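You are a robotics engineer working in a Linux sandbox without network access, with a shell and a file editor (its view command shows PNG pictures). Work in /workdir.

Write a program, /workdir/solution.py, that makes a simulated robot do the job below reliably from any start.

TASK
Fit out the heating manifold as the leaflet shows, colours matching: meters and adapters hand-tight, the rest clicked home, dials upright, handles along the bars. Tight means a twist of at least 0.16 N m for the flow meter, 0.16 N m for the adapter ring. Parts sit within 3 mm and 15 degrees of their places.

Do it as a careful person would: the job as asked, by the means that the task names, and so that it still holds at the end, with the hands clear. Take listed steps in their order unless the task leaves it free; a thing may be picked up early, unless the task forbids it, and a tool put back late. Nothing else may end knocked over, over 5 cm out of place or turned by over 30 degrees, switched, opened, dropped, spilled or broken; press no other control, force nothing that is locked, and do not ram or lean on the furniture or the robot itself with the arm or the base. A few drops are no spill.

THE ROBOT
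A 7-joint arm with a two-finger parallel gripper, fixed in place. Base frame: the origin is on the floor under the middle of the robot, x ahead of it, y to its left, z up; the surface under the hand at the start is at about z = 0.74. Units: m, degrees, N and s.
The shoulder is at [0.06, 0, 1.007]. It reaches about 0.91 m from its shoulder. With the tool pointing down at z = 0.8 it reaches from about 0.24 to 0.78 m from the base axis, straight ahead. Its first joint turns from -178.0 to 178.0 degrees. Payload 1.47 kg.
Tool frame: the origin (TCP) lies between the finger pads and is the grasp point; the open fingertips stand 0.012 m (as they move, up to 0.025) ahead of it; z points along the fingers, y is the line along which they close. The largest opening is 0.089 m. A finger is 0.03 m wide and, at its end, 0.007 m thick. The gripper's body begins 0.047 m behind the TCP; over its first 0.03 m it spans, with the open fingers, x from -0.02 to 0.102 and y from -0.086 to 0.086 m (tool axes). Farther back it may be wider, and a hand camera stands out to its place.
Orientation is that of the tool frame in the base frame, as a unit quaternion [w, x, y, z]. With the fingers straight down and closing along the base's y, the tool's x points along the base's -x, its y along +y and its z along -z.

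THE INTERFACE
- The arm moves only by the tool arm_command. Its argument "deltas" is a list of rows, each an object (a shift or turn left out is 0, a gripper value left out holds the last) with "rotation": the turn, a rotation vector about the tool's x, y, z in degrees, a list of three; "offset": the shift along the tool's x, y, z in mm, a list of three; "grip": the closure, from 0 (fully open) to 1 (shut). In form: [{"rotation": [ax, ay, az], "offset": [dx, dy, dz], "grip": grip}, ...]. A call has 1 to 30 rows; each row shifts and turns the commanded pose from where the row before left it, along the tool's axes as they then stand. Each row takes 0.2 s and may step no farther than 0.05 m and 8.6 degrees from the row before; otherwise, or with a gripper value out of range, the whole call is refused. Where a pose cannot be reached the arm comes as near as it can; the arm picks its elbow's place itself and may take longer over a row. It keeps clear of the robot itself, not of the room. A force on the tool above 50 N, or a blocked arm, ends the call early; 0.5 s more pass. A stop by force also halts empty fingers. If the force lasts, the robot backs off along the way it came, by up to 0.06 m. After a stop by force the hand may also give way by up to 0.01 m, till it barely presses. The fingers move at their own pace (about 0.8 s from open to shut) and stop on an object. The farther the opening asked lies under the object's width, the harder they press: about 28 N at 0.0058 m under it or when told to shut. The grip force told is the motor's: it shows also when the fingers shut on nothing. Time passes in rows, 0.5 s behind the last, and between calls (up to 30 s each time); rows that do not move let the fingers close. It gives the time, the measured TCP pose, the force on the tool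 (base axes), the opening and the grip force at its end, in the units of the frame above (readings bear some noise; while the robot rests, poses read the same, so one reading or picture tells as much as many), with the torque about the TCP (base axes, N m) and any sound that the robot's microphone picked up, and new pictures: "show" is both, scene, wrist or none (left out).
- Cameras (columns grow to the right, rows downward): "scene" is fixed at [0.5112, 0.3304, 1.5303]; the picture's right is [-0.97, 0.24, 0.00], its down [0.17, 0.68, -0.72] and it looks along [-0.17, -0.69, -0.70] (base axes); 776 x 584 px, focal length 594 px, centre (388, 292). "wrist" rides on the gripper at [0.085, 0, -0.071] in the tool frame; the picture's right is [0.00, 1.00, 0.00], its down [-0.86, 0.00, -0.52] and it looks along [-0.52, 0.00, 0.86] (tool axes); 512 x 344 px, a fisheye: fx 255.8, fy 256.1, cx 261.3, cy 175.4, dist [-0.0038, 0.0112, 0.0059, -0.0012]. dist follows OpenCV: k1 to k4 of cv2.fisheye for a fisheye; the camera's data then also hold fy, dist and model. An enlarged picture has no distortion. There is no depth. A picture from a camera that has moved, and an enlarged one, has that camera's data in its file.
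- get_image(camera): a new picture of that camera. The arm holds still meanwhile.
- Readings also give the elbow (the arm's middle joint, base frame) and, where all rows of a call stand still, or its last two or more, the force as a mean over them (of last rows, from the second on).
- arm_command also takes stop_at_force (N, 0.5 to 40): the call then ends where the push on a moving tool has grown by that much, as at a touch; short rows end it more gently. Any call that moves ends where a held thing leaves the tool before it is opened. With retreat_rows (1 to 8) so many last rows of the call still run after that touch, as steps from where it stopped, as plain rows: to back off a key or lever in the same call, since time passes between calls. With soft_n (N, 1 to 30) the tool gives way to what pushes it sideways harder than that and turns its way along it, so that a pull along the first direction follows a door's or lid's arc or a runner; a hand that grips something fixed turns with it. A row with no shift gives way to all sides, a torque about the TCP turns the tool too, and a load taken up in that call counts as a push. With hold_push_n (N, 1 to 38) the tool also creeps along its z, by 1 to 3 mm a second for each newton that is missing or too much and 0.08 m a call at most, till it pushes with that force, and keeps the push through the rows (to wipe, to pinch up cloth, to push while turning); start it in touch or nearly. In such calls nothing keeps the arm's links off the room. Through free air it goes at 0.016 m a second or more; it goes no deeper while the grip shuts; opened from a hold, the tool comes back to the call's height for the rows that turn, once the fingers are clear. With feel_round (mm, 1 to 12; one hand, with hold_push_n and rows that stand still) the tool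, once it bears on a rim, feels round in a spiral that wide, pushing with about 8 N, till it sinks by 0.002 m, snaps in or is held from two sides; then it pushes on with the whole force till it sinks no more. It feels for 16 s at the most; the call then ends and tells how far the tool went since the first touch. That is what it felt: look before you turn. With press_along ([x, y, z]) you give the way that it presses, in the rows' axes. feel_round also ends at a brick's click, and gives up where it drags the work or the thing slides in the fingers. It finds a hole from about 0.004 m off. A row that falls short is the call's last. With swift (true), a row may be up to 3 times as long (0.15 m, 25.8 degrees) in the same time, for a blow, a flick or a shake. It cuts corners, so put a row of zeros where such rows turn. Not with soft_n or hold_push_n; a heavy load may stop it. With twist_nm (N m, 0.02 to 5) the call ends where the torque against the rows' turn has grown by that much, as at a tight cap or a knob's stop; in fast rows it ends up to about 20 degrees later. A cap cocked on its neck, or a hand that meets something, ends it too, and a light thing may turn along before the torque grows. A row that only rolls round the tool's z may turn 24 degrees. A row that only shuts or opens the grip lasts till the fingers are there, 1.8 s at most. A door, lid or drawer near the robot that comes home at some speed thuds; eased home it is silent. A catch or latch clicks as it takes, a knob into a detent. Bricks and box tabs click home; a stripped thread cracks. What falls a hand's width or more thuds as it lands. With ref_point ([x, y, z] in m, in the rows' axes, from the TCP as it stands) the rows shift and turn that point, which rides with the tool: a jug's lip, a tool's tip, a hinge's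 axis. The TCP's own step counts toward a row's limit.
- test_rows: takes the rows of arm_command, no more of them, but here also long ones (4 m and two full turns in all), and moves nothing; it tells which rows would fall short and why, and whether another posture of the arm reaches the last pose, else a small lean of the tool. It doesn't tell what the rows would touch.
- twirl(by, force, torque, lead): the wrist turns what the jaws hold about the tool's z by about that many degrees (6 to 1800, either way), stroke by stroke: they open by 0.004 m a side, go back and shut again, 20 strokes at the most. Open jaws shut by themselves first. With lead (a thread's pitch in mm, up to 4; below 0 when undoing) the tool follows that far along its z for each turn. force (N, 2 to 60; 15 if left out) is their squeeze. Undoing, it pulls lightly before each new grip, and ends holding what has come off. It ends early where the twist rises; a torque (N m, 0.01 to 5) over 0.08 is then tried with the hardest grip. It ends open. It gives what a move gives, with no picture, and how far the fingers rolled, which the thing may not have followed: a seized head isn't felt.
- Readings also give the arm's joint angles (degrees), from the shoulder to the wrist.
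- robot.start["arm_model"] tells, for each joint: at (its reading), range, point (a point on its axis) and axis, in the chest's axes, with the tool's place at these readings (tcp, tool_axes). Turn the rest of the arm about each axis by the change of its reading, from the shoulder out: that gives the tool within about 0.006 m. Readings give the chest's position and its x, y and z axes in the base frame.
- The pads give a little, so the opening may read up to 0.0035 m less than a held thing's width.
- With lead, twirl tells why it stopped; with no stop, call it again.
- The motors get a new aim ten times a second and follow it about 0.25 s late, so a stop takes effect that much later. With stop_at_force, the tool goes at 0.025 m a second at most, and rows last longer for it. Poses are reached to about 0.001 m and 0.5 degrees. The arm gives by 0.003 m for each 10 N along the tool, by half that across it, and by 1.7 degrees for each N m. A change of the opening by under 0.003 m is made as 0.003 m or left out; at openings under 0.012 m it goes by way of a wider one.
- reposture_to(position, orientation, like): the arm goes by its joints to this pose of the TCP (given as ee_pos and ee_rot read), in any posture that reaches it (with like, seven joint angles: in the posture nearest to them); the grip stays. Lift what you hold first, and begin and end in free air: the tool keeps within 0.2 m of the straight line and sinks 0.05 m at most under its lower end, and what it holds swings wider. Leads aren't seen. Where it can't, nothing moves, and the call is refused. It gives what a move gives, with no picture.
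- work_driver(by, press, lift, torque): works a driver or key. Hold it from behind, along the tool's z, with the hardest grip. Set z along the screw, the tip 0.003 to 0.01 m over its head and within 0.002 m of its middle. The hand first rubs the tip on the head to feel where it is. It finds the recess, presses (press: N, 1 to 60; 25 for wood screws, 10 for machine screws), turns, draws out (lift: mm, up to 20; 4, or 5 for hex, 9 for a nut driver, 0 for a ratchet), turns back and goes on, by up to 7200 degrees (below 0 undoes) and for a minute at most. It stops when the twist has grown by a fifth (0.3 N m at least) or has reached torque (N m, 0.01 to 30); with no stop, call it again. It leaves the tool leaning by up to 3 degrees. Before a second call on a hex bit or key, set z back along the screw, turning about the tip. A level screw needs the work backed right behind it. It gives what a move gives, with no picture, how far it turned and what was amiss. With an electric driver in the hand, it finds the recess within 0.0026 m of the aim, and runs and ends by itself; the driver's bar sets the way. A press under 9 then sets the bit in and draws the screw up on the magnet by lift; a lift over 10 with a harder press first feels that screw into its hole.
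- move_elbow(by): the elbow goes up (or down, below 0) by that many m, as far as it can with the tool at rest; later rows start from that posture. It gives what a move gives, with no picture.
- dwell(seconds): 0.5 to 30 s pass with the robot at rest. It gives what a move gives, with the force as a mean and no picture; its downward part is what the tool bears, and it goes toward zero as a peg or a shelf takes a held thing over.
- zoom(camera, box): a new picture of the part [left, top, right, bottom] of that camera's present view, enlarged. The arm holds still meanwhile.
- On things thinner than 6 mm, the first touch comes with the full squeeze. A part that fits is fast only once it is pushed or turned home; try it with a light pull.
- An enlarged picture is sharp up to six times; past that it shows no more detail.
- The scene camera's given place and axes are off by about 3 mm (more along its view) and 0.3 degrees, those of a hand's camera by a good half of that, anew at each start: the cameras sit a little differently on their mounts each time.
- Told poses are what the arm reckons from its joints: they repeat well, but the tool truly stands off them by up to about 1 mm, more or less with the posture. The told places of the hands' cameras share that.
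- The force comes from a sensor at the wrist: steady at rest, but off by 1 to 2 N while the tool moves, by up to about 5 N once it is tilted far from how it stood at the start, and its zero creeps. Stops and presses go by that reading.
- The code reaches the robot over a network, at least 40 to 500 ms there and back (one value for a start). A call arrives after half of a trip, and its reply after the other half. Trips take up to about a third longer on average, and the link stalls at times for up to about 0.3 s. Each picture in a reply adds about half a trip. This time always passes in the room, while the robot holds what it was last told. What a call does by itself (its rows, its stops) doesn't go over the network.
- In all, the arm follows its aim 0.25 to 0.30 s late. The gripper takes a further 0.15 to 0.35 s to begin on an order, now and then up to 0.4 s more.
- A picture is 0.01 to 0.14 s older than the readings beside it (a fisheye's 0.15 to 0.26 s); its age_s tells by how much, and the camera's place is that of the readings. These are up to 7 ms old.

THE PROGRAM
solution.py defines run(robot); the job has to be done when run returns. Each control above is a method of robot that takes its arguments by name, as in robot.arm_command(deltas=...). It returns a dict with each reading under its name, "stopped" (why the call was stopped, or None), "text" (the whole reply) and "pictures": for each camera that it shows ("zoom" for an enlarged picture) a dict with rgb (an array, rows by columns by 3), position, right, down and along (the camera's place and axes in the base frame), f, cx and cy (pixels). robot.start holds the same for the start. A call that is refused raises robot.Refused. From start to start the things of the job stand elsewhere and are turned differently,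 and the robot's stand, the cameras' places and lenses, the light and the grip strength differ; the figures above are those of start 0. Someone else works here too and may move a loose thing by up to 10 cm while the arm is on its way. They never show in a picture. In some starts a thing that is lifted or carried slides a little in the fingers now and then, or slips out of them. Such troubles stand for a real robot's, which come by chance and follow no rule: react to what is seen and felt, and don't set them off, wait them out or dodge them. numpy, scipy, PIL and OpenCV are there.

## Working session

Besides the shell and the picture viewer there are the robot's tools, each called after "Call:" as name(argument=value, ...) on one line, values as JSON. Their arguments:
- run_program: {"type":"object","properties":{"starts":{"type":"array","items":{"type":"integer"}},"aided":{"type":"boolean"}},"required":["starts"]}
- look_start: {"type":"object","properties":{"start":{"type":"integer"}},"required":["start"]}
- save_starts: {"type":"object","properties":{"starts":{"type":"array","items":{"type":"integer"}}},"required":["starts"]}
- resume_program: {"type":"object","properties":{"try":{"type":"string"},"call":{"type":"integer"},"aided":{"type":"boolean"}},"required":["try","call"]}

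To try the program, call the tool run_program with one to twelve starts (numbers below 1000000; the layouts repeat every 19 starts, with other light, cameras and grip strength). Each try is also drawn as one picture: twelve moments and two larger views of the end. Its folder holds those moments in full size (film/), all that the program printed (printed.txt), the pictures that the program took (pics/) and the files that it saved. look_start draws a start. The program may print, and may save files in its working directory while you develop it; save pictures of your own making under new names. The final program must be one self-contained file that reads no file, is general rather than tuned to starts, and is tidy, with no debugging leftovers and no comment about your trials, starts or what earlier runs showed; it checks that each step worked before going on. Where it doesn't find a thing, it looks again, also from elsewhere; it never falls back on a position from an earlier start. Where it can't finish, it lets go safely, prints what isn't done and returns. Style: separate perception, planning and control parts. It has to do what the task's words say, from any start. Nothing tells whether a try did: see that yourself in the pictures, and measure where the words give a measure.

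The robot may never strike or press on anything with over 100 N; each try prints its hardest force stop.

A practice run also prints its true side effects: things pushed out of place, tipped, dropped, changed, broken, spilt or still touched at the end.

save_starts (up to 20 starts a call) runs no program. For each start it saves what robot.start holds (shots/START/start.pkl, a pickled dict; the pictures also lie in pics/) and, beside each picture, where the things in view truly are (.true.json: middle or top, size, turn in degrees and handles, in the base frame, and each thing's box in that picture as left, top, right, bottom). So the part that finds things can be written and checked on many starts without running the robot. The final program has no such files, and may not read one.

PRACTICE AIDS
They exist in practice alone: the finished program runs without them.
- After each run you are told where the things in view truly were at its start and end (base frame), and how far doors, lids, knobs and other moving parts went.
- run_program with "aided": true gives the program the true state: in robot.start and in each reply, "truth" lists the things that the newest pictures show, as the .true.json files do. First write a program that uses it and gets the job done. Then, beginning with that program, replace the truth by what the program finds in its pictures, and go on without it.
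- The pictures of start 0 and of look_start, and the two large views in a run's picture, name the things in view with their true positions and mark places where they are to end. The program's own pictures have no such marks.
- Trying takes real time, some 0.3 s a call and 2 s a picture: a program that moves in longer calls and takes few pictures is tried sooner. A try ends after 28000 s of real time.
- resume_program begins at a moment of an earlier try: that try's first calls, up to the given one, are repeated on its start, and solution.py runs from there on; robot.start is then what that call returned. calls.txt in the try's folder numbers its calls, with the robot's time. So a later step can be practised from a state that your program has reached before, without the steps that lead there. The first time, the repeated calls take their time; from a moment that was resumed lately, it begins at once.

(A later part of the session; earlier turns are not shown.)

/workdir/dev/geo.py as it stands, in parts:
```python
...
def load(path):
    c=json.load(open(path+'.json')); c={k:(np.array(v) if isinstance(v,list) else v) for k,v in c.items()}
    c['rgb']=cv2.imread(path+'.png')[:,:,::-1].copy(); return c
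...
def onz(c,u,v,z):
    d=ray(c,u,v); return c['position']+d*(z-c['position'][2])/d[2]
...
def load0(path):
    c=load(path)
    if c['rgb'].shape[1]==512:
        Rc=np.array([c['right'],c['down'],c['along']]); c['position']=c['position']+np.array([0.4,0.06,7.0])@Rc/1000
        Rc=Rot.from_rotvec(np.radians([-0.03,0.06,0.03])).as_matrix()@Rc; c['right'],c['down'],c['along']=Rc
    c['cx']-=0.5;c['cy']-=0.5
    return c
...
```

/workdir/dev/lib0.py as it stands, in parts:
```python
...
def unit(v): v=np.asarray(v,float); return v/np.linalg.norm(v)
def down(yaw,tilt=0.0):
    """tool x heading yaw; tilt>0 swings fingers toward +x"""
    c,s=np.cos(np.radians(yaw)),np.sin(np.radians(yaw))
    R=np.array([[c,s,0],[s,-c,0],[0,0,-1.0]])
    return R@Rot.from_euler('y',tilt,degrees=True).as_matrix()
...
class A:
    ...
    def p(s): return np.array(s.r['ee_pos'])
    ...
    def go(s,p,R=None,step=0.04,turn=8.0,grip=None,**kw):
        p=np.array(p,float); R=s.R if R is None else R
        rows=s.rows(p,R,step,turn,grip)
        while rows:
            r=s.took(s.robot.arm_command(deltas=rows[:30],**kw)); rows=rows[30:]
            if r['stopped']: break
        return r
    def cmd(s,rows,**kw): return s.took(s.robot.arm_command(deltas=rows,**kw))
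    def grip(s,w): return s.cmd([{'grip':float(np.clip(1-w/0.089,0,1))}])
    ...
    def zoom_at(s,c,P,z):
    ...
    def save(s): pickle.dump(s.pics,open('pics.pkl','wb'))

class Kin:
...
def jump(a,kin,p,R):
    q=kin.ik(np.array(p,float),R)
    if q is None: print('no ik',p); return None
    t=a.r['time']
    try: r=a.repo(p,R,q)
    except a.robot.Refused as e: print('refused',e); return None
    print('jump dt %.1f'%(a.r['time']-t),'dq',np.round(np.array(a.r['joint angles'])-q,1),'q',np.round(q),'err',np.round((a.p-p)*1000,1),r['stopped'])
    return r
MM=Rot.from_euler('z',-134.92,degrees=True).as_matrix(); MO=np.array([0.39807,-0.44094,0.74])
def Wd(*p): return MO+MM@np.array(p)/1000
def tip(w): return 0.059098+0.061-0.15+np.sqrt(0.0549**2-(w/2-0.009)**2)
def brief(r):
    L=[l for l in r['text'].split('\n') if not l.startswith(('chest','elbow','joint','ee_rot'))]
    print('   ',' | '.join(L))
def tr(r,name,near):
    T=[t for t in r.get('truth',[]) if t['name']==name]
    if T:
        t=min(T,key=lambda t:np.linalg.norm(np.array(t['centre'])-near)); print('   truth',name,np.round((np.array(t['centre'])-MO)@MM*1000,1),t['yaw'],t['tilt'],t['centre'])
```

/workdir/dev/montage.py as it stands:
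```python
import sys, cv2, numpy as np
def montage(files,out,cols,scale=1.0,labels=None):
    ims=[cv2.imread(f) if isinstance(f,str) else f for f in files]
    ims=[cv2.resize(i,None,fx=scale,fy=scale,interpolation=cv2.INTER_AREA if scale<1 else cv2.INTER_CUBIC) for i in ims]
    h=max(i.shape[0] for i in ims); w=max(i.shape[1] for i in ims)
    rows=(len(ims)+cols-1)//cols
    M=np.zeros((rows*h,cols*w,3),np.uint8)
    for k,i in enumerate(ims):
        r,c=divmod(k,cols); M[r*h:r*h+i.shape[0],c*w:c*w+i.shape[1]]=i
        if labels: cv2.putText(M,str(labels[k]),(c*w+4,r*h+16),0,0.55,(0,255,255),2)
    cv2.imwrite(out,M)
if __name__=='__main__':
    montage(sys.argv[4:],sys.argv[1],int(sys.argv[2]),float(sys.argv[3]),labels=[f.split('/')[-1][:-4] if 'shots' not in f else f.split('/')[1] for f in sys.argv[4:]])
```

Call:
run_program(starts=[0], aided=true)

```text
start 0: the program ran to its end; ended at 112 s after 23 calls; force stops 0; side effects: none; picture: runs/006_start0/film.png
truly, at the start (base frame, m): flow meter middle [0.196, -0.77, 0.752], turned 109.0 degrees; locking collar middle [0.281, -0.748, 0.748], turned 11.0 degrees; adapter ring middle [0.216, -0.391, 0.749], turned 58.0 degrees; green actuator middle [0.636, -0.408, 0.765], turned -110.0 degrees; flow meter middle [0.486, -0.498, 0.757], turned -14.0 degrees; locking collar middle [0.235, -0.713, 0.748], turned 142.0 degrees; adapter ring middle [0.091, -0.542, 0.749], turned -93.0 degrees; orange actuator middle [0.463, -0.036, 0.765], turned 33.0 degrees; flow meter middle [0.236, -0.529, 0.752], turned 43.0 degrees; locking collar middle [0.152, -0.425, 0.748], turned -159.0 degrees; adapter ring middle [0.048, -0.686, 0.749], turned 25.0 degrees; purple actuator middle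 [0.688, -0.229, 0.765], turned -58.0 degrees; air vent middle [0.567, -0.453, 0.756], turned -2.0 degrees; red thermometer middle [0.591, -0.081, 0.756], turned -60.0 degrees; red valve handle middle [0.432, -0.259, 0.749], turned -159.0 degrees; blue thermometer middle [0.738, -0.163, 0.756], turned -171.0 degrees
truly, at the end (base frame, m): adapter ring middle [0.366, -0.409, 0.802], turned 61.0 degrees; green actuator middle [0.636, -0.408, 0.765], turned -110.0 degrees; flow meter middle [0.486, -0.498, 0.757], turned -14.0 degrees; adapter ring middle [0.091, -0.542, 0.749], turned -93.0 degrees; orange actuator middle [0.463, -0.036, 0.765], turned 33.0 degrees; flow meter middle [0.236, -0.529, 0.752], turned 43.0 degrees; locking collar middle [0.152, -0.425, 0.748], turned -159.0 degrees; adapter ring middle [0.048, -0.686, 0.749], turned 25.0 degrees; purple actuator middle [0.688, -0.229, 0.765], turned -58.0 degrees; air vent middle [0.567, -0.453, 0.756], turned -2.0 degrees; red thermometer middle [0.591, -0.081, 0.756], turned -60.0 degrees; red valve handle middle [0.432, -0.259, 0.749], turned -159.0 degrees; blue thermometer middle [0.738, -0.163, 0.756], turned -171.0 degrees; blue valve handle middle [0.788, -0.455, 0.749], turned 112.0 degrees; manifold leaflet middle [0.608, -0.699, 0.873], turned -132.0 degrees
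jump dt 3.3 dq [ 0.6 -0.  -0.5  0.1 -0.3 -0.   0.2] q [-68.  -9.  -0. 127.  -0.  62. -23.] err [-0.2  0.4  0. ] None
[-0.0002  0.0004  0.2   ]
[0.     0.0002 0.2004]
[ 0.0001 -0.0002  0.05  ]
[0.0001 0.0004 0.0497]
[0.0001 0.0004 0.0497]
[-0.0003 -0.0009  0.0504]
[ 0.0003  0.0003 -0.0004]
    time: 12.7 | ee_pos: [0.2163, -0.3905, 0.7652] | wrist_force: [0.0, 0.1, 0.2] | mean force: [-0.05, 0.19, 0.18] | moment: [-0.01, 0.0, 0.01] | width: 0.0421 | finger_force: 27.7
    time: 14.6 | ee_pos: [0.216, -0.3903, 0.8857] | wrist_force: [0.2, 0.2, -0.3] | moment: [-0.02, 0.01, 0.02] | width: 0.0421 | finger_force: 28.2
   truth adapter ring [  93.2 -164.2  130. ] 58.0 0 [0.216, -0.391, 0.87]
[-0.0005 -0.0004  0.0104]
   truth adapter ring [  0.7 -46.   83. ] 59.0 1 [0.365, -0.409, 0.823]
    time: 20.9 | ee_pos: [0.3666, -0.4082, 0.8218] | wrist_force: [0.4, 0.3, 0.7] | moment: [-0.03, -0.01, 0.02] | width: 0.0421 | finger_force: 27.5 | stopped in row 11: the force on the tool changed by as much as was asked; the commanded pose now lies on the row's line, as far along as the tool got
[ 0.0004  0.001  -0.007 ]
   truth adapter ring [  0.  -45.3  66. ] 58.0 0 [0.366, -0.409, 0.806]
    time: 22.6 | ee_pos: [0.3666, -0.4082, 0.8218] | wrist_force: [0.2, 0.2, 0.3] | mean force: [0.24, 0.2, 0.33] | moment: [-0.03, 0.0, 0.01] | width: 0.0421 | finger_force: 27.6
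[ 0.0004  0.001  -0.007 ]
    time: 42.9 | ee_pos: [0.367, -0.4086, 0.8202] | wrist_force: [0.0, 0.3, 0.3] | mean force: [-0.03, 0.25, 0.2] | moment: [-0.04, 0.0, 0.01] | width: 0.0619 | finger_force: 0.1 | fingers rolled: 360.0 | strokes: 3
[ 0.0008  0.0006 -0.0086]
   truth adapter ring [  0.  -45.3  65. ] 58.0 0 [0.366, -0.409, 0.805]
    time: 72.8 | ee_pos: [0.3665, -0.4083, 0.8192] | wrist_force: [0.0, 0.1, 0.1] | mean force: [0.03, 0.2, 0.07] | moment: [-0.02, 0.0, 0.0] | width: 0.0619 | finger_force: 0.1 | fingers rolled: 360.0 | strokes: 3
[ 0.0003  0.0009 -0.0096]
   truth adapter ring [  0.  -45.3  63. ] 58.0 0 [0.366, -0.409, 0.803]
    time: 111.4 | ee_pos: [0.3663, -0.4088, 0.8179] | wrist_force: [0.3, 0.1, 0.0] | mean force: [0.32, 0.17, 0.02] | moment: [-0.02, 0.05, 0.01] | width: 0.0619 | finger_force: 0.0 | fingers rolled: 316.0 | strokes: 4 | stopped: the twist at the wrist rose to the torque asked for
[ 0.0001  0.0004 -0.0109]
   truth adapter ring [  0.  -45.3  62. ] 61.0 0 [0.366, -0.409, 0.802]
real 82.02492189407349
```

```bash
cd /workdir; d=$(ls -d runs/* | tail -1); cat $d/printed.txt; python3 dev/montage.py view/m.png 4 0.75 $d/pics/*zoom.png
```

```text
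jump dt 3.3 dq [ 0.6 -0.  -0.5  0.1 -0.3 -0.   0.2] q [-68.  -9.  -0. 127.  -0.  62. -23.] err [-0.2  0.4  0. ] None
[-0.0002  0.0004  0.2   ]
[0.     0.0002 0.2004]
[ 0.0001 -0.0002  0.05  ]
[0.0001 0.0004 0.0497]
[0.0001 0.0004 0.0497]
[-0.0003 -0.0009  0.0504]
[ 0.0003  0.0003 -0.0004]
    time: 12.7 | ee_pos: [0.2163, -0.3905, 0.7652] | wrist_force: [0.0, 0.1, 0.2] | mean force: [-0.05, 0.19, 0.18] | moment: [-0.01, 0.0, 0.01] | width: 0.0421 | finger_force: 27.7
    time: 14.6 | ee_pos: [0.216, -0.3903, 0.8857] | wrist_force: [0.2, 0.2, -0.3] | moment: [-0.02, 0.01, 0.02] | width: 0.0421 | finger_force: 28.2
   truth adapter ring [  93.2 -164.2  130. ] 58.0 0 [0.216, -0.391, 0.87]
[-0.0005 -0.0004  0.0104]
   truth adapter ring [  0.7 -46.   83. ] 59.0 1 [0.365, -0.409, 0.823]
    time: 20.9 | ee_pos: [0.3666, -0.4082, 0.8218] | wrist_force: [0.4, 0.3, 0.7] | moment: [-0.03, -0.01, 0.02] | width: 0.0421 | finger_force: 27.5 | stopped in row 11: the force on the tool changed by as much as was asked; the commanded pose now lies on the row's line, as far along as the tool got
[ 0.0004  0.001  -0.007 ]
   truth adapter ring [  0.  -45.3  66. ] 58.0 0 [0.366, -0.409, 0.806]
    time: 22.6 | ee_pos: [0.3666, -0.4082, 0.8218] | wrist_force: [0.2, 0.2, 0.3] | mean force: [0.24, 0.2, 0.33] | moment: [-0.03, 0.0, 0.01] | width: 0.0421 | finger_force: 27.6
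[ 0.0004  0.001  -0.007 ]
    time: 42.9 | ee_pos: [0.367, -0.4086, 0.8202] | wrist_force: [0.0, 0.3, 0.3] | mean force: [-0.03, 0.25, 0.2] | moment: [-0.04, 0.0, 0.01] | width: 0.0619 | finger_force: 0.1 | fingers rolled: 360.0 | strokes: 3
[ 0.0008  0.0006 -0.0086]
   truth adapter ring [  0.  -45.3  65. ] 58.0 0 [0.366, -0.409, 0.805]
    time: 72.8 | ee_pos: [0.3665, -0.4083, 0.8192] | wrist_force: [0.0, 0.1, 0.1] | mean force: [0.03, 0.2, 0.07] | moment: [-0.02, 0.0, 0.0] | width: 0.0619 | finger_force: 0.1 | fingers rolled: 360.0 | strokes: 3
[ 0.0003  0.0009 -0.0096]
   truth adapter ring [  0.  -45.3  63. ] 58.0 0 [0.366, -0.409, 0.803]
    time: 111.4 | ee_pos: [0.3663, -0.4088, 0.8179] | wrist_force: [0.3, 0.1, 0.0] | mean force: [0.32, 0.17, 0.02] | moment: [-0.02, 0.05, 0.01] | width: 0.0619 | finger_force: 0.0 | fingers rolled: 316.0 | strokes: 4 | stopped: the twist at the wrist rose to the torque asked for
[ 0.0001  0.0004 -0.0109]
   truth adapter ring [  0.  -45.3  62. ] 61.0 0 [0.366, -0.409, 0.802]
real 82.02492189407349
```

View /workdir/view/m.png

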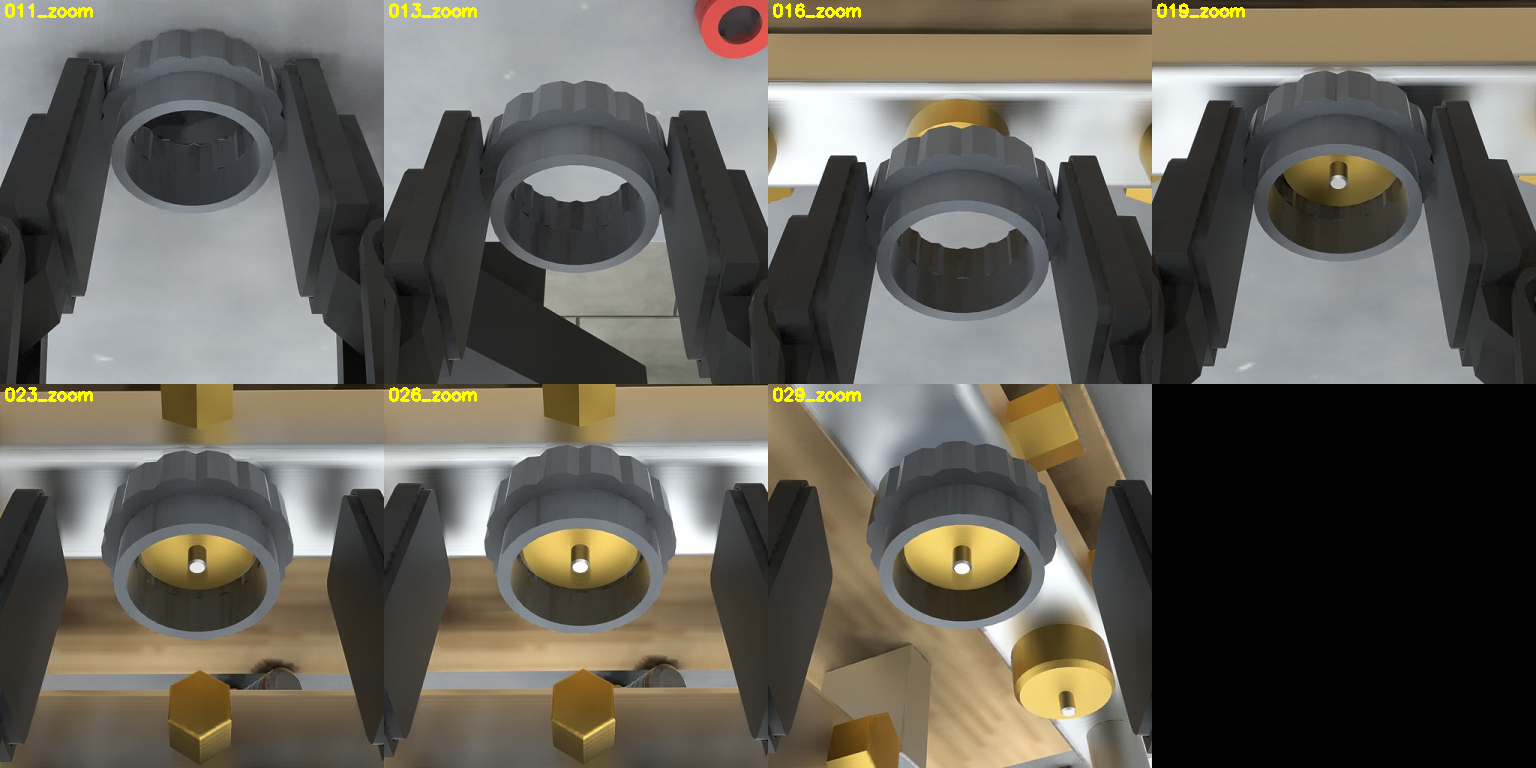

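```bash
cd /workdir; python3 - <<'E'
import sys; sys.path.insert(0,'dev')
from geo import *
M=Rot.from_euler('z',-134.92,degrees=True).as_matrix(); O=np.array([0.39807,-0.44094,0.74])
L=lambda p:np.round((p-O)@M*1000,1)
c=load('runs/003_start0/pics/000_scene')
for u,v in ((415,583),(627,197),(357,112),(0,328),(193,311),(322,200),(121,279)): p=onz(c,u,v,0.74); print(p,L(p))
print(L(np.array([0,0,0.74])),L(np.array([0.608,-0.699,0.873])))
c=load0('runs/003_start0/pics/026_zoom')
A=onz(c,312/1.2,(1270-1228)/1.2,0.7505);B=onz(c,270/1.2,(1385-1228)/1.2,0.763); print(A,B,L(A),L(B),np.linalg.norm(A-B))
E
cat > dev/e5.py <<'E'
def frame(z,y):
    z=unit(z); y=unit(y); return np.array([np.cross(y,z),y,z]).T
def run(robot):
    a=A(robot); t0=time.time(); kin=Kin(robot.start); Z=np.array([0,0,1.0])
    def look(P,name,k=3): r=a.zoom_at('wrist',P,k); tr(r,name,P)
    def fly(P,R):
        if a.p[2]<0.99: a.go([*a.p[:2],1.0])
        jump(a,kin,[P[0],P[1],1.0],R); a.go(P,R)
    # meter 2, end to end
    C=np.array([0.2364,-0.5302,0.752]); ax=np.array([np.cos(np.radians(-43.4)),np.sin(np.radians(-43.4)),0])
    R=frame(-Z,-ax); P=C.copy(); P[2]=0.744+tip(0.065)
    fly(P+0.08*Z,R); a.go(P,R,grip=1-0.08/0.089,step=0.02); brief(a.grip(0)); look(C,'flow meter')
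    S=np.array([0.33,-0.29,0.74]); d=unit([-1,0.9,0])
    R=frame(-Z,-d); P=S+[0,0,P[2]-0.74]; fly(P+0.01*Z,R); brief(a.go(P-0.003*Z,R,step=0.003,stop_at_force=3)); a.grip(0.085); a.go(a.p+0.05*Z); look(S,'flow meter')
    # 45 degree grasp at the nut
    z=unit(-Z-d); R=frame(z,np.cross(d,Z)); 
    if R[2,0]<0: R=frame(z,-np.cross(d,Z))
    G=S+0.0125*Z+d*(-0.004); P=G-z*(tip(0.026)-0.0)+Z*0.001
    fly(P+0.06*Z,R); a.go(P,R,grip=1-0.05/0.089,step=0.02); brief(a.grip(0)); look(G,'flow meter')
    a.go(a.p+0.1*Z); look(a.p,'flow meter')
    a.save(); print('real',time.time()-t0)
E
cat dev/lib0.py dev/e5.py > solution.py
```

```text
[0.4104 0.0659 0.74  ] [-367.6 -349.2    0. ]
[-0.285  -0.6236  0.74  ] [ 611.7 -354.7    0. ]
[ 0.229  -1.1636  0.74  ] [631.1 390.5   0. ]
[ 1.0134 -0.5319  0.74  ] [-370.1  500.     0. ]
[ 0.6774 -0.4921  0.74  ] [-161.   233.9   -0. ]
[ 0.39   -0.7789  0.74  ] [245.  232.9   0. ]
[ 0.8122 -0.6144  0.74  ] [-169.6  415.7    0. ]
[ -31.1 -593.2    0. ] [ 34.5 330.9 133. ]
[ 0.4967 -0.5263  0.7505] [ 0.4772 -0.4712  0.763 ] [ -9.3 130.1  10.5] [-34.4  77.4  23. ] 0.05978605323118578
```

```bash
cd /workdir; cat > dev/e5.py <<'E'
def frame(z,y):
    z=unit(z); y=unit(y); return np.array([np.cross(y,z),y,z]).T
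def run(robot):
    a=A(robot); t0=time.time(); kin=Kin(robot.start); Z=np.array([0,0,1.0])
    def look(P,name,k=3): r=a.zoom_at('wrist',P,k); tr(r,name,P)
    def fly(P,R):
        if a.p[2]<0.97: a.go([*a.p[:2],0.98])
        if jump(a,kin,[P[0],P[1],0.98],R) is None: raise SystemExit
        a.go(P,R)
    # meter 2, end to end
    C=np.array([0.2364,-0.5302,0.752]); ax=np.array([np.cos(np.radians(-43.4)),np.sin(np.radians(-43.4)),0])
    R=frame(-Z,-ax); P=C.copy(); P[2]=0.744+tip(0.065)
    fly(P+0.08*Z,R); a.go(P,R,grip=1-0.08/0.089,step=0.02); brief(a.grip(0)); look(C,'flow meter')
    S=Wd(-20,-160,0); d=MM[:,0]
    R=frame(-Z,-d); P=S+[0,0,P[2]-0.74]; fly(P+0.01*Z,R); brief(a.go(P-0.003*Z,R,step=0.003,stop_at_force=3)); a.grip(0.085); a.go(a.p+0.05*Z); look(S,'flow meter')
    b=np.radians(55)
    z=-Z*np.cos(b)-d*np.sin(b); R=frame(z,np.cross(d,Z)); 
    if R[2,0]<0: R=frame(z,-np.cross(d,Z))
    P=S+0.0015*Z+d*0.003-z*tip(0.018)+R[:,0]*0.015
    fly(P+0.06*Z,R); a.go(P,R,grip=1-0.045/0.089,step=0.02); brief(a.grip(0)); look(S,'flow meter')
    foot=S+0.0155*Z-d*0.0323; axis=unit(d*np.cos(0.1)-Z*np.sin(0.1)); fl=a.R.T@(foot-a.p); al=a.R.T@axis
    a.go(a.p+0.1*Z); look(a.p,'flow meter')
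    Rt=Rot.from_rotvec(unit(np.cross(axis,Z))*np.arccos(axis@Z)).as_matrix()@R
    P=S-Rt@fl; fly(P+0.02*Z,Rt); look(a.p,'flow meter'); a.zoom_at('scene',a.p,4)
    brief(a.go(P-0.004*Z,Rt,step=0.003,stop_at_force=2)); print(a.p-P); a.grip(0.045); a.go(a.p-Rt[:,2]*0.06,step=0.02); look(S,'flow meter')
    R=down(-45); P=S+Z*(0.012+tip(0.026)); fly(P+0.06*Z,R); look(S,'flow meter');a.go(P,R,step=0.02); brief(a.grip(0)); look(a.p,'flow meter')
    Q=Wd(0,45,95)+[0,0,P[2]-0.74]; fly(Q+0.01*Z,R); look(a.p,'flow meter')
    brief(a.go(Q+[0,0,-0.015],R,step=0.002,stop_at_force=6)); print(a.p-Q); look(a.p,'flow meter')
    a.save(); print('real',time.time()-t0)
E
cat dev/lib0.py dev/e5.py > solution.py
```

```text
(no output)
```

Call:
run_program(starts=[0], aided=true)

```text
start 0: the program ran to its end; ended at 64 s after 42 calls; force stops 0; side effects: ufh meter2 is still touched; picture: runs/007_start0/film.png
truly, at the start (base frame, m): flow meter middle [0.196, -0.77, 0.752], turned 109.0 degrees; locking collar middle [0.281, -0.748, 0.748], turned 11.0 degrees; adapter ring middle [0.216, -0.391, 0.749], turned 58.0 degrees; green actuator middle [0.636, -0.408, 0.765], turned -110.0 degrees; flow meter middle [0.486, -0.498, 0.757], turned -14.0 degrees; locking collar middle [0.235, -0.713, 0.748], turned 142.0 degrees; adapter ring middle [0.091, -0.542, 0.749], turned -93.0 degrees; orange actuator middle [0.463, -0.036, 0.765], turned 33.0 degrees; flow meter middle [0.236, -0.529, 0.752], turned 43.0 degrees; locking collar middle [0.152, -0.425, 0.748], turned -159.0 degrees; adapter ring middle [0.048, -0.686, 0.749], turned 25.0 degrees; purple actuator middle [0.688, -0.229, 0.765], turned -58.0 degrees; air vent middle [0.567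, -0.453, 0.756], turned -2.0 degrees; red thermometer middle [0.591, -0.081, 0.756], turned -60.0 degrees; red valve handle middle [0.432, -0.259, 0.749], turned -159.0 degrees; blue thermometer middle [0.738, -0.163, 0.756], turned -171.0 degrees
truly, at the end (base frame, m): flow meter middle [0.196, -0.77, 0.752], turned 109.0 degrees; locking collar middle [0.281, -0.748, 0.748], turned 11.0 degrees; adapter ring middle [0.216, -0.391, 0.749], turned 58.0 degrees; green actuator middle [0.636, -0.408, 0.765], turned -110.0 degrees; flow meter middle [0.486, -0.498, 0.757], turned -14.0 degrees; locking collar middle [0.235, -0.713, 0.748], turned 142.0 degrees; adapter ring middle [0.091, -0.542, 0.749], turned -93.0 degrees; orange actuator middle [0.463, -0.036, 0.765], turned 33.0 degrees; flow meter middle [0.43, -0.472, 0.863], turned -11.0 degrees; locking collar middle [0.152, -0.425, 0.748], turned -159.0 degrees; adapter ring middle [0.048, -0.686, 0.749], turned 25.0 degrees; purple actuator middle [0.688, -0.229, 0.765], turned -58.0 degrees; air vent middle [0.567, -0.453, 0.756], turned -2.0 degrees; red thermometer middle [0.591, -0.081, 0.756], turned -60.0 degrees; red valve handle middle [0.432, -0.259, 0.749], turned -159.0 degrees; blue thermometer middle [0.738, -0.163, 0.756], turned -171.0 degrees
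rr [-0.4 -0.1  0.1] None
    time: 15.7 | ee_pos: [0.2999, -0.3138, 0.7717] | wrist_force: [0.0, 0.2, 0.5] | moment: [-0.04, 0.06, -0.01] | width: 0.0655 | finger_force: 26.2 | stopped in row 3: the force on the tool changed by as much as was asked; the commanded pose now lies on the row's line, as far along as the tool got
   truth flow meter [ -19.9 -158.4   12. ] -49.0 96 [0.3, -0.315, 0.752]
jump dt 7.1 dq [ 2.9  0.1 -3.   0.   0.3  0.2 -0.2] q [ -78.    7.   -2.  117.   42.   94. -137.] err [ 0.5  0.4 -0.1] None
    time: 31.8 | ee_pos: [0.2885, -0.3239, 0.769] | wrist_force: [1.1, -0.1, -0.9] | mean force: [1.17, -0.08, -0.87] | moment: [0.09, 0.02, 0.1] | width: 0.0176 | finger_force: 28.4
   truth flow meter [ -20.6 -160.5   12. ] -49.0 95 [0.299, -0.313, 0.752]
   truth flow meter [ -20.6 -160.5  112. ] -49.0 95 [0.299, -0.313, 0.852]
jump dt 3.0 dq [ 0.9 -0.1 -0.8 -0.1 -0.   0.2  0.2] q [-30.  -9.   1. 130. -40.  76. -58.] err [-0.1  0.4  0.3] None
   truth flow meter [ -17.1 -161.2   51. ] -11.0 0 [0.296, -0.315, 0.791]
    time: 43.1 | ee_pos: [0.3116, -0.302, 0.7864] | wrist_force: [-0.6, -0.8, 1.0] | moment: [0.15, -0.15, 0.0] | width: 0.0176 | finger_force: 28.1 | stopped in row 8: the force on the tool changed by as much as was asked; the commanded pose now lies on the row's line, as far along as the tool got
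[ 0.0004 -0.0009  0.001 ]
   truth flow meter [ -19.2 -160.5   33. ] -11.0 0 [0.298, -0.314, 0.773]
jump dt 2.0 dq [ 2.5 -0.3 -2.4  0.3 -0.5 -0.3  0.6] q [-53. -15.  -0. 130.  -0.  65.  -8.] err [-0.3  0.1  0. ] None
   truth flow meter [ -19.2 -160.5   33. ] -11.0 0 [0.298, -0.314, 0.773]
    time: 54.8 | ee_pos: [0.2992, -0.314, 0.777] | wrist_force: [0.0, 0.2, 0.0] | mean force: [-0.03, 0.14, 0.0] | moment: [-0.01, -0.02, 0.01] | width: 0.0256 | finger_force: 28.1
   truth flow meter [ -19.9 -159.8   33. ] -11.0 0 [0.299, -0.314, 0.773]
jump dt 1.9 dq [ 1.7  0.2 -2.2 -0.5  1.   0.4 -0.3] q [-52.  26.  -0.  81.   0.  74.  -7.] err [ 0.1 -0.2 -0.1] None
   truth flow meter [  0.2  43.8 137. ] -11.0 0 [0.429, -0.472, 0.877]
    time: 63.7 | ee_pos: [0.4307, -0.4722, 0.8673] | wrist_force: [0.1, 0.3, 0.5] | moment: [-0.03, 0.03, 0.0] | width: 0.0256 | finger_force: 27.8 | stopped in row 9: the force on the tool changed by as much as was asked; the commanded pose now lies on the row's line, as far along as the tool got
[ 0.0008  0.0005 -0.0046]
   truth flow meter [ -0.6  44.5 123. ] -11.0 0 [0.43, -0.472, 0.863]
real 49.811771392822266
```

```bash
cd /workdir; d=$(ls -d runs/* | tail -1); cat $d/printed.txt | head -20; tail -3 $d/calls.txt; python3 dev/montage.py view/m.png 4 0.6 $d/pics/*zoom.png
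```

```text
jump dt 1.6 dq [-2.9  0.1  3.3  0.  -0.8  0.   0.5] q [-72.  17.   0.  93.  -0.  70.  62.] err [-0.1  0.3 -0.1] None
    time: 7.0 | ee_pos: [0.2366, -0.5308, 0.7708] | wrist_force: [-2.2, 6.6, 12.8] | mean force: [-1.16, 4.48, 10.57] | moment: [-0.31, -0.66, 0.02] | width: 0.0655 | finger_force: 27.4
   truth flow meter [177.5 -50.5  12. ] 43.0 96 [0.237, -0.531, 0.752]
jump dt 3.1 dq [-0.6  0.1  0.6 -0.1  0.1  0.1 -0.4] q [-53. -15.  -0. 130.  -0.  65. 172.] err [-0.4 -0.1  0.1] None
    time: 15.7 | ee_pos: [0.2999, -0.3138, 0.7717] | wrist_force: [0.0, 0.2, 0.5] | moment: [-0.04, 0.06, -0.01] | width: 0.0655 | finger_force: 26.2 | stopped in row 3: the force on the tool changed by as much as was asked; the commanded pose now lies on the row's line, as far along as the tool got
   truth flow meter [ -19.9 -158.4   12. ] -49.0 96 [0.3, -0.315, 0.752]
jump dt 7.1 dq [ 2.9  0.1 -3.   0.   0.3  0.2 -0.2] q [ -78.    7.   -2.  117.   42.   94. -137.] err [ 0.5  0.4 -0.1] None
    time: 31.8 | ee_pos: [0.2885, -0.3239, 0.769] | wrist_force: [1.1, -0.1, -0.9] | mean force: [1.17, -0.08, -0.87] | moment: [0.09, 0.02, 0.1] | width: 0.0176 | finger_force: 28.4
   truth flow meter [ -20.6 -160.5   12. ] -49.0 95 [0.299, -0.313, 0.752]
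   truth flow meter [ -20.6 -160.5  112. ] -49.0 95 [0.299, -0.313, 0.852]
jump dt 3.0 dq [ 0.9 -0.1 -0.8 -0.1 -0.   0.2  0.2] q [-30.  -9.   1. 130. -40.  76. -58.] err [-0.1  0.4  0.3] None
   truth flow meter [ -17.1 -161.2   51. ] -11.0 0 [0.296, -0.315, 0.791]
    time: 43.1 | ee_pos: [0.3116, -0.302, 0.7864] | wrist_force: [-0.6, -0.8, 1.0] | moment: [0.15, -0.15, 0.0] | width: 0.0176 | finger_force: 28.1 | stopped in row 8: the force on the tool changed by as much as was asked; the commanded pose now lies on the row's line, as far along as the tool got
[ 0.0004 -0.0009  0.001 ]
   truth flow meter [ -19.2 -160.5   33. ] -11.0 0 [0.298, -0.314, 0.773]
jump dt 2.0 dq [ 2.5 -0.3 -2.4  0.3 -0.5 -0.3  0.6] q [-53. -15.  -0. 130.  -0.  65.  -8.] err [-0.3  0.1  0. ] None
   truth flow meter [ -19.2 -160.5   33. ] -11.0 0 [0.298, -0.314, 0.773]
    time: 54.8 | ee_pos: [0.2992, -0.314, 0.777] | wrist_force: [0.0, 0.2, 0.0] | mean force: [-0.03, 0.14, 0.0] | moment: [-0.01, -0.02, 0.01] | width: 0.0256 | finger_force: 28.1
   truth flow meter [ -19.9 -159.8   33. ] -11.0 0 [0.299, -0.314, 0.773]
jump dt 1.9 dq [ 1.7  0.2 -2.2 -0.5  1.   0.4 -0.3] q [-52.  26.  -0.  81.   0.  74.  -7.] err [ 0.1 -0.2 -0.1] None
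40 61.0 s zoom
41 63.7 s arm_command
42 63.9 s zoom
```

View /workdir/view/m.png

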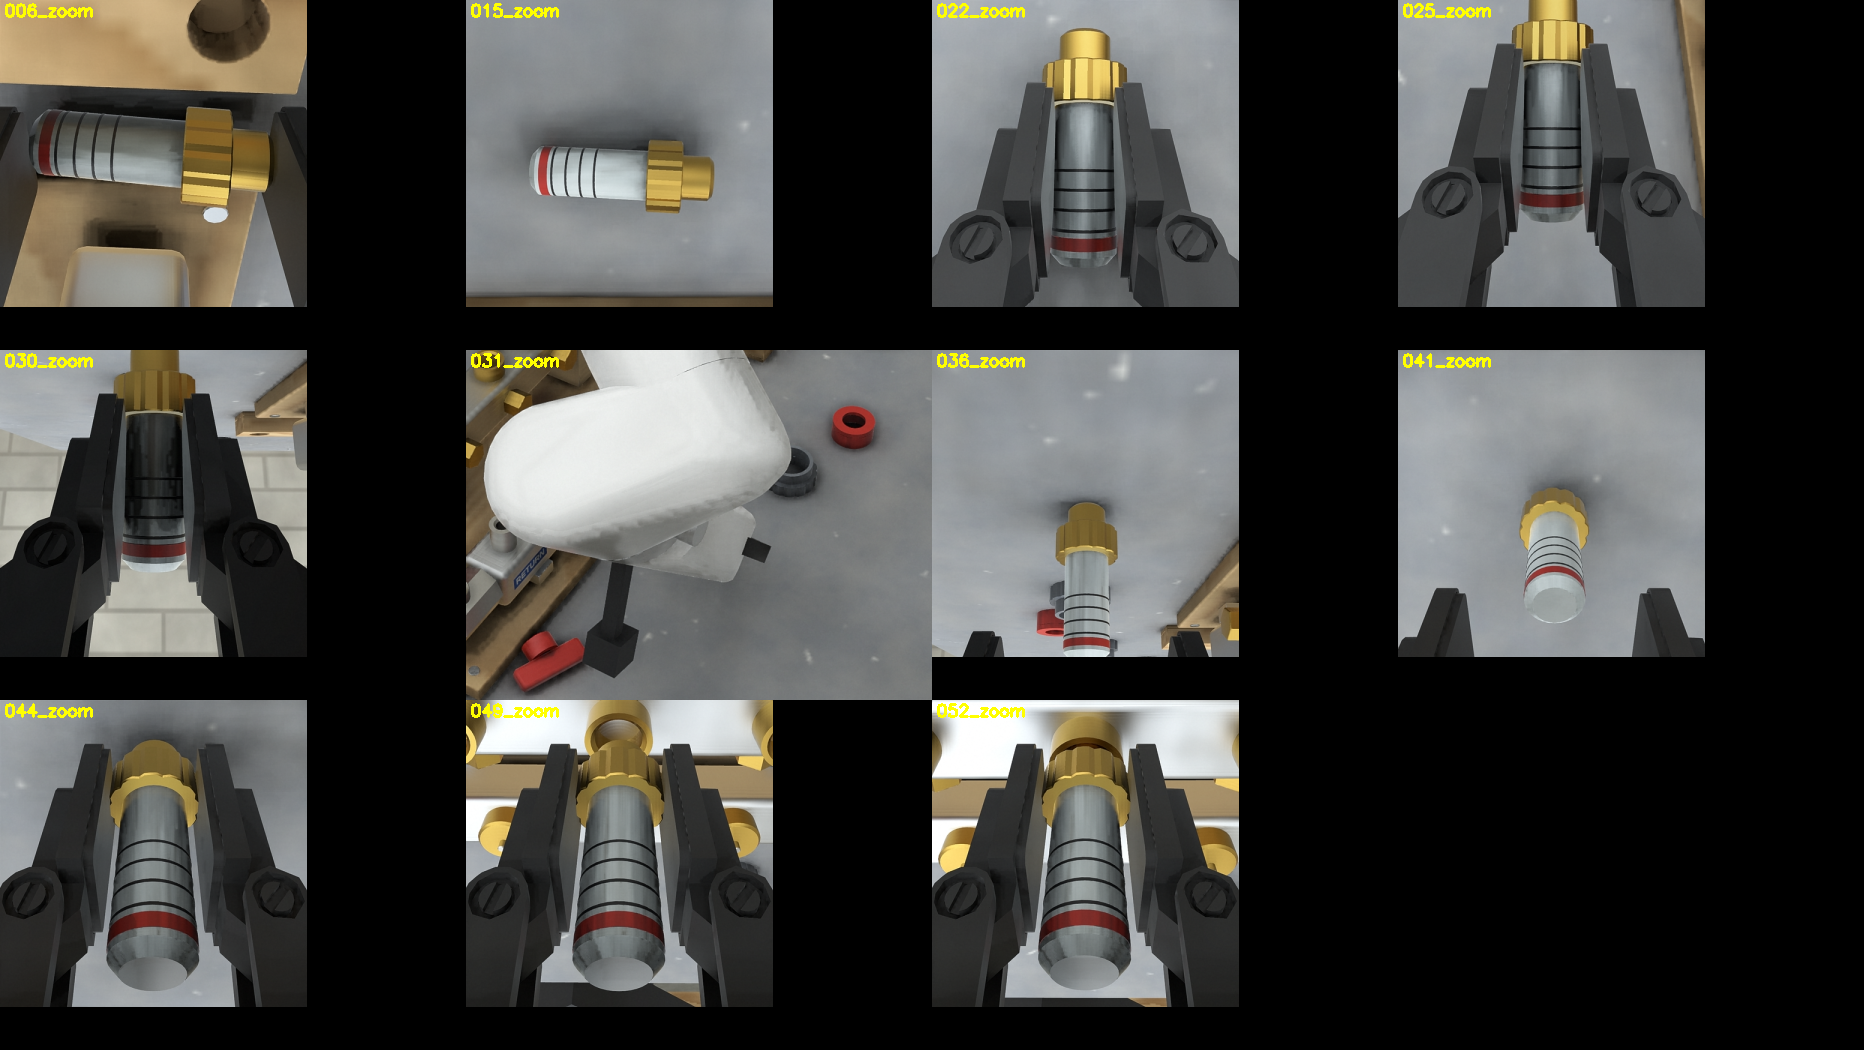

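```bash
cd /workdir; cat > dev/e6.py <<'E'
def run(robot):
    a=A(robot); t0=time.time(); Z=np.array([0,0,1.0])
    def look(P,name,k=3): r=a.zoom_at('wrist',P,k); tr(r,name,P)
    op=1-0.034/0.089
    def roll(deg,step=24,dz=0):
        n=int(np.ceil(abs(deg)/step)); return [{'rotation':[0,0,deg/n],'offset':[0,0,dz/n]}]*n
    brief(a.cmd([{'offset':[0,0,0.7]}]+roll(90,24,0.4),twist_nm=0.1))
    for i in range(8):
        a.cmd([{'grip':op}]+roll(-180)+[{},{'grip':1.0}]); brief(a.r)
        r=a.cmd(roll(180,24,0.75),twist_nm=0.1); brief(r); print(r['joint angles'][6],time.time()-t0)
        if r['stopped']: break
    look(a.p,'flow meter')
    for i in range(14):
        r=a.cmd(roll(4)+[{},{}]); print(r['joint angles'][6],r['moment'],r['wrist_force'],r['ee_pos'],r['stopped'],[l for l in r['text'].split('\n') if 'sound' in l or 'hear' in l])
    look(a.p,'flow meter')
    a.save(); print('real',time.time()-t0)
E
cat dev/lib0.py dev/e6.py > solution.py
```

```text
(no output)
```

Call:
resume_program(try="runs/007_start0", call=41, aided=true)

```text
start 0: the program ran to its end; ended at 126 s after 29 calls; force stops 0; side effects: ufh meter2 is still touched; picture: runs/008_start0/film.png
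truly, at the start (base frame, m): flow meter middle [0.196, -0.77, 0.752], turned 109.0 degrees; locking collar middle [0.281, -0.748, 0.748], turned 11.0 degrees; adapter ring middle [0.216, -0.391, 0.749], turned 58.0 degrees; green actuator middle [0.636, -0.408, 0.765], turned -110.0 degrees; flow meter middle [0.486, -0.498, 0.757], turned -14.0 degrees; locking collar middle [0.235, -0.713, 0.748], turned 142.0 degrees; adapter ring middle [0.091, -0.542, 0.749], turned -93.0 degrees; orange actuator middle [0.463, -0.036, 0.765], turned 33.0 degrees; flow meter middle [0.236, -0.529, 0.752], turned 43.0 degrees; locking collar middle [0.152, -0.425, 0.748], turned -159.0 degrees; adapter ring middle [0.048, -0.686, 0.749], turned 25.0 degrees; purple actuator middle [0.688, -0.229, 0.765], turned -58.0 degrees; air vent middle [0.567, -0.453, 0.756], turned -2.0 degrees; red thermometer middle [0.591, -0.081, 0.756], turned -60.0 degrees; red valve handle middle [0.432, -0.259, 0.749], turned -159.0 degrees; blue thermometer middle [0.738, -0.163, 0.756], turned -171.0 degrees
truly, at the end (base frame, m): flow meter middle [0.196, -0.77, 0.752], turned 109.0 degrees; locking collar middle [0.281, -0.748, 0.748], turned 11.0 degrees; adapter ring middle [0.216, -0.391, 0.749], turned 58.0 degrees; green actuator middle [0.636, -0.408, 0.765], turned -110.0 degrees; flow meter middle [0.486, -0.498, 0.757], turned -14.0 degrees; locking collar middle [0.235, -0.713, 0.748], turned 142.0 degrees; adapter ring middle [0.091, -0.542, 0.749], turned -93.0 degrees; orange actuator middle [0.463, -0.036, 0.765], turned 33.0 degrees; flow meter middle [0.43, -0.472, 0.858], turned -11.0 degrees; locking collar middle [0.152, -0.425, 0.748], turned -159.0 degrees;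 adapter ring middle [0.048, -0.686, 0.749], turned 25.0 degrees; purple actuator middle [0.688, -0.229, 0.765], turned -58.0 degrees; air vent middle [0.567, -0.453, 0.756], turned -2.0 degrees; red thermometer middle [0.591, -0.081, 0.756], turned -60.0 degrees; red valve handle middle [0.432, -0.259, 0.749], turned -159.0 degrees; blue thermometer middle [0.738, -0.163, 0.756], turned -171.0 degrees
 wrist_force: [-0.6, 4.2, 1.0] | moment: [-0.01, 0.01, 0.01] | width: 0.0256 | finger_force: 27.8
76.8 17.338337421417236
    time: 90.6 | ee_pos: [0.43, -0.4726, 0.864] | wrist_force: [-1.5, 1.7, 0.5] | mean force: [-0.63, 0.92, 0.27] | moment: [0.01, 0.06, 0.01] | width: 0.0256 | finger_force: 27.3
    time: 93.3 | ee_pos: [0.4309, -0.4714, 0.8631] | wrist_force: [0.2, 2.4, 0.2] | moment: [-0.02, -0.01, -0.02] | width: 0.0256 | finger_force: 28.0
76.7 22.7090106010437
    time: 97.6 | ee_pos: [0.4299, -0.4725, 0.8636] | wrist_force: [-1.2, 1.4, 0.7] | mean force: [-0.41, 0.75, 0.51] | moment: [0.02, 0.07, 0.01] | width: 0.0256 | finger_force: 27.4
    time: 100.8 | ee_pos: [0.4308, -0.4715, 0.8625] | wrist_force: [-0.4, 3.2, 0.4] | moment: [-0.01, 0.01, 0.03] | width: 0.0256 | finger_force: 28.3
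76.7 28.35916042327881
    time: 105.0 | ee_pos: [0.4299, -0.4723, 0.8622] | wrist_force: [-0.4, 0.9, 0.0] | mean force: [-0.19, 0.51, 0.12] | moment: [-0.02, 0.05, 0.01] | width: 0.0256 | finger_force: 28.0
    time: 106.7 | ee_pos: [0.4299, -0.4718, 0.8619] | wrist_force: [0.0, 0.3, 0.1] | moment: [0.01, 0.0, -0.2] | width: 0.0256 | finger_force: 27.8 | stopped in row 5: the torque grew by the amount asked; the commanded pose is now the measured one
-20.2 32.197306394577026
   truth flow meter [ -0.6  44.5 118. ] 2.0 0 [0.43, -0.472, 0.858]
-17.3 [-0.02, 0.01, 0.25] [-0.1, 0.0, 0.1] [0.4299, -0.4718, 0.8619] None []
-13.6 [-0.03, 0.01, 0.27] [0.1, 0.2, 0.1] [0.4299, -0.4718, 0.8619] None []
-10.0 [-0.04, 0.06, 0.27] [0.0, 0.0, 0.0] [0.4299, -0.4717, 0.8619] None []
-6.4 [-0.03, 0.04, 0.42] [0.2, 0.3, 0.1] [0.4299, -0.4717, 0.8619] None []
-2.9 [-0.02, 0.0, 0.46] [-0.1, 0.3, 0.2] [0.4299, -0.4717, 0.8619] None []
0.9 [-0.03, 0.02, 0.41] [-0.2, -0.4, 0.1] [0.43, -0.4717, 0.8619] None []
4.6 [-0.02, 0.01, 0.34] [0.0, 0.2, 0.3] [0.43, -0.4717, 0.8619] None []
8.8 [-0.02, 0.01, 0.23] [0.1, 0.2, 0.2] [0.4301, -0.4717, 0.8618] None []
12.3 [-0.04, 0.05, 0.34] [0.2, 0.2, 0.1] [0.4301, -0.4716, 0.8619] None []
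15.8 [-0.02, 0.01, 0.42] [-0.2, -0.1, 0.3] [0.4301, -0.4716, 0.8619] None []
19.6 [-0.03, 0.03, 0.4] [0.1, 0.1, 0.3] [0.4301, -0.4716, 0.8619] None []
23.2 [-0.02, 0.05, 0.38] [0.2, 0.1, 0.1] [0.4302, -0.4716, 0.8619] None []
27.3 [-0.03, 0.04, 0.27] [0.2, 0.2, 0.1] [0.4302, -0.4716, 0.8619] None []
31.0 [-0.02, 0.01, 0.26] [0.1, 0.3, 0.0] [0.4302, -0.4716, 0.8619] None []
   truth flow meter [ -0.6  44.5 118. ] -11.0 0 [0.43, -0.472, 0.858]
real 50.2322564125061
```

```bash
cd /workdir; d=$(ls -d runs/* | tail -1); cat $d/printed.txt | head -20 | cut -c1-330; tail -3 $d/calls.txt
```

```text
    time: 65.8 | ee_pos: [0.4302, -0.4721, 0.867] | wrist_force: [0.5, 0.4, 0.9] | moment: [-0.06, 0.04, 0.01] | width: 0.0256 | finger_force: 27.8
    time: 69.8 | ee_pos: [0.4296, -0.4728, 0.8667] | wrist_force: [-1.4, 2.0, 1.0] | mean force: [-0.59, 1.08, 0.82] | moment: [0.01, 0.06, 0.01] | width: 0.0256 | finger_force: 28.1
    time: 72.6 | ee_pos: [0.431, -0.4714, 0.8658] | wrist_force: [-0.8, 3.7, 0.9] | moment: [-0.03, -0.02, 0.02] | width: 0.0256 | finger_force: 27.9
76.5 7.008535623550415
    time: 76.8 | ee_pos: [0.4299, -0.4724, 0.8656] | wrist_force: [-0.5, 0.7, 0.0] | mean force: [-0.19, 0.43, 0.07] | moment: [-0.02, 0.0, 0.02] | width: 0.0256 | finger_force: 27.8
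    time: 79.2 | ee_pos: [0.431, -0.4718, 0.8648] | wrist_force: [0.2, 3.0, 0.2] | moment: [-0.04, 0.0, -0.02] | width: 0.0256 | finger_force: 27.9
76.9 12.220843315124512
    time: 83.6 | ee_pos: [0.4298, -0.4725, 0.8647] | wrist_force: [-1.4, 1.5, 0.5] | mean force: [-0.49, 0.71, 0.29] | moment: [0.0, 0.03, 0.01] | width: 0.0256 | finger_force: 28.1
    time: 86.6 | ee_pos: [0.4309, -0.4717, 0.8639] | wrist_force: [-0.6, 4.2, 1.0] | moment: [-0.01, 0.01, 0.01] | width: 0.0256 | finger_force: 27.8
76.8 17.338337421417236
    time: 90.6 | ee_pos: [0.43, -0.4726, 0.864] | wrist_force: [-1.5, 1.7, 0.5] | mean force: [-0.63, 0.92, 0.27] | moment: [0.01, 0.06, 0.01] | width: 0.0256 | finger_force: 27.3
    time: 93.3 | ee_pos: [0.4309, -0.4714, 0.8631] | wrist_force: [0.2, 2.4, 0.2] | moment: [-0.02, -0.01, -0.02] | width: 0.0256 | finger_force: 28.0
76.7 22.7090106010437
    time: 97.6 | ee_pos: [0.4299, -0.4725, 0.8636] | wrist_force: [-1.2, 1.4, 0.7] | mean force: [-0.41, 0.75, 0.51] | moment: [0.02, 0.07, 0.01] | width: 0.0256 | finger_force: 27.4
    time: 100.8 | ee_pos: [0.4308, -0.4715, 0.8625] | wrist_force: [-0.4, 3.2, 0.4] | moment: [-0.01, 0.01, 0.03] | width: 0.0256 | finger_force: 28.3
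76.7 28.35916042327881
    time: 105.0 | ee_pos: [0.4299, -0.4723, 0.8622] | wrist_force: [-0.4, 0.9, 0.0] | mean force: [-0.19, 0.51, 0.12] | moment: [-0.02, 0.05, 0.01] | width: 0.0256 | finger_force: 28.0
    time: 106.7 | ee_pos: [0.4299, -0.4718, 0.8619] | wrist_force: [0.0, 0.3, 0.1] | moment: [0.01, 0.0, -0.2] | width: 0.0256 | finger_force: 27.8 | stopped in row 5: the torque grew by the amount asked; the commanded pose is now the measured one
-20.2 32.197306394577026
   truth flow meter [ -0.6  44.5 118. ] 2.0 0 [0.43, -0.472, 0.858]
68 124.6 s arm_command
69 126.0 s arm_command
70 126.2 s zoom
```

```bash
cd /workdir; cat > dev/e7.py <<'E'
def frame(z,y):
    z=unit(z); y=unit(y); return np.array([np.cross(y,z),y,z]).T
def run(robot):
    a=A(robot); t0=time.time(); Z=np.array([0,0,1.0])
    kin=Kin(dict(robot.start,arm_model=AM))
    def look(P,name,k=3): r=a.zoom_at('wrist',P,k); tr(r,name,P)
    def fly(P,R):
        if a.p[2]<0.97: a.go([*a.p[:2],0.98])
        if jump(a,kin,[P[0],P[1],0.98],R) is None: raise SystemExit
        a.go(P,R)
    def press(Q,R,name,n=14):
        brief(a.go(Q+[0,0,-0.03],R,step=0.002,stop_at_force=4)); print(a.p-Q); look(a.p,name)
        for i in range(n):
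            r=a.cmd([{'offset':[0,0,1.0]},{}]); print(np.round((a.p-Q)*1000,1),r['wrist_force'],r['stopped'],{k:v for k,v in r.items() if 'sound' in k or 'heard' in k or 'micro' in k}, r['text'].split('\n')[-1] if not r['text'].split('\n')[-1].startswith('chest') else '')
            if r['wrist_force'][2]>38: break
        look(a.p,name)
    a.grip(0.055)
    R=down(-45); P=np.array([0.152,-0.425,0.743+tip(0.032)]); fly(P,R); brief(a.grip(0))
    Q=Wd(0,45,95+13)+[0,0,P[2]-0.74]; fly(Q+0.05*Z,R); look(a.p,'locking collar'); press(Q,R,'locking collar',22)
    a.grip(0.06); a.go(a.p+0.07*Z); look(Wd(0,45,110),'locking collar')
    R=down(-45); P=np.array([0.591,-0.081,0.758+tip(0.038)]); fly(P,R); brief(a.grip(0))
    R=down(-45-74.9)
    Q=Wd(-112,-45,69.3)+[0,0,P[2]-0.74]; fly(Q+0.01*Z,R); look(a.p,'red thermometer'); press(Q,R,'red thermometer',22)
    a.grip(0.06); a.go(a.p+0.07*Z); look(Wd(-112,-45,80),'red thermometer')
    a.save(); print('real',time.time()-t0)
E
python3 -c "
import pickle;print('AM=',pickle.load(open('shots/0/start.pkl','rb'))['arm_model'])" > dev/am.py
cat dev/lib0.py dev/am.py dev/e7.py > solution.py
```

```text
(no output)
```

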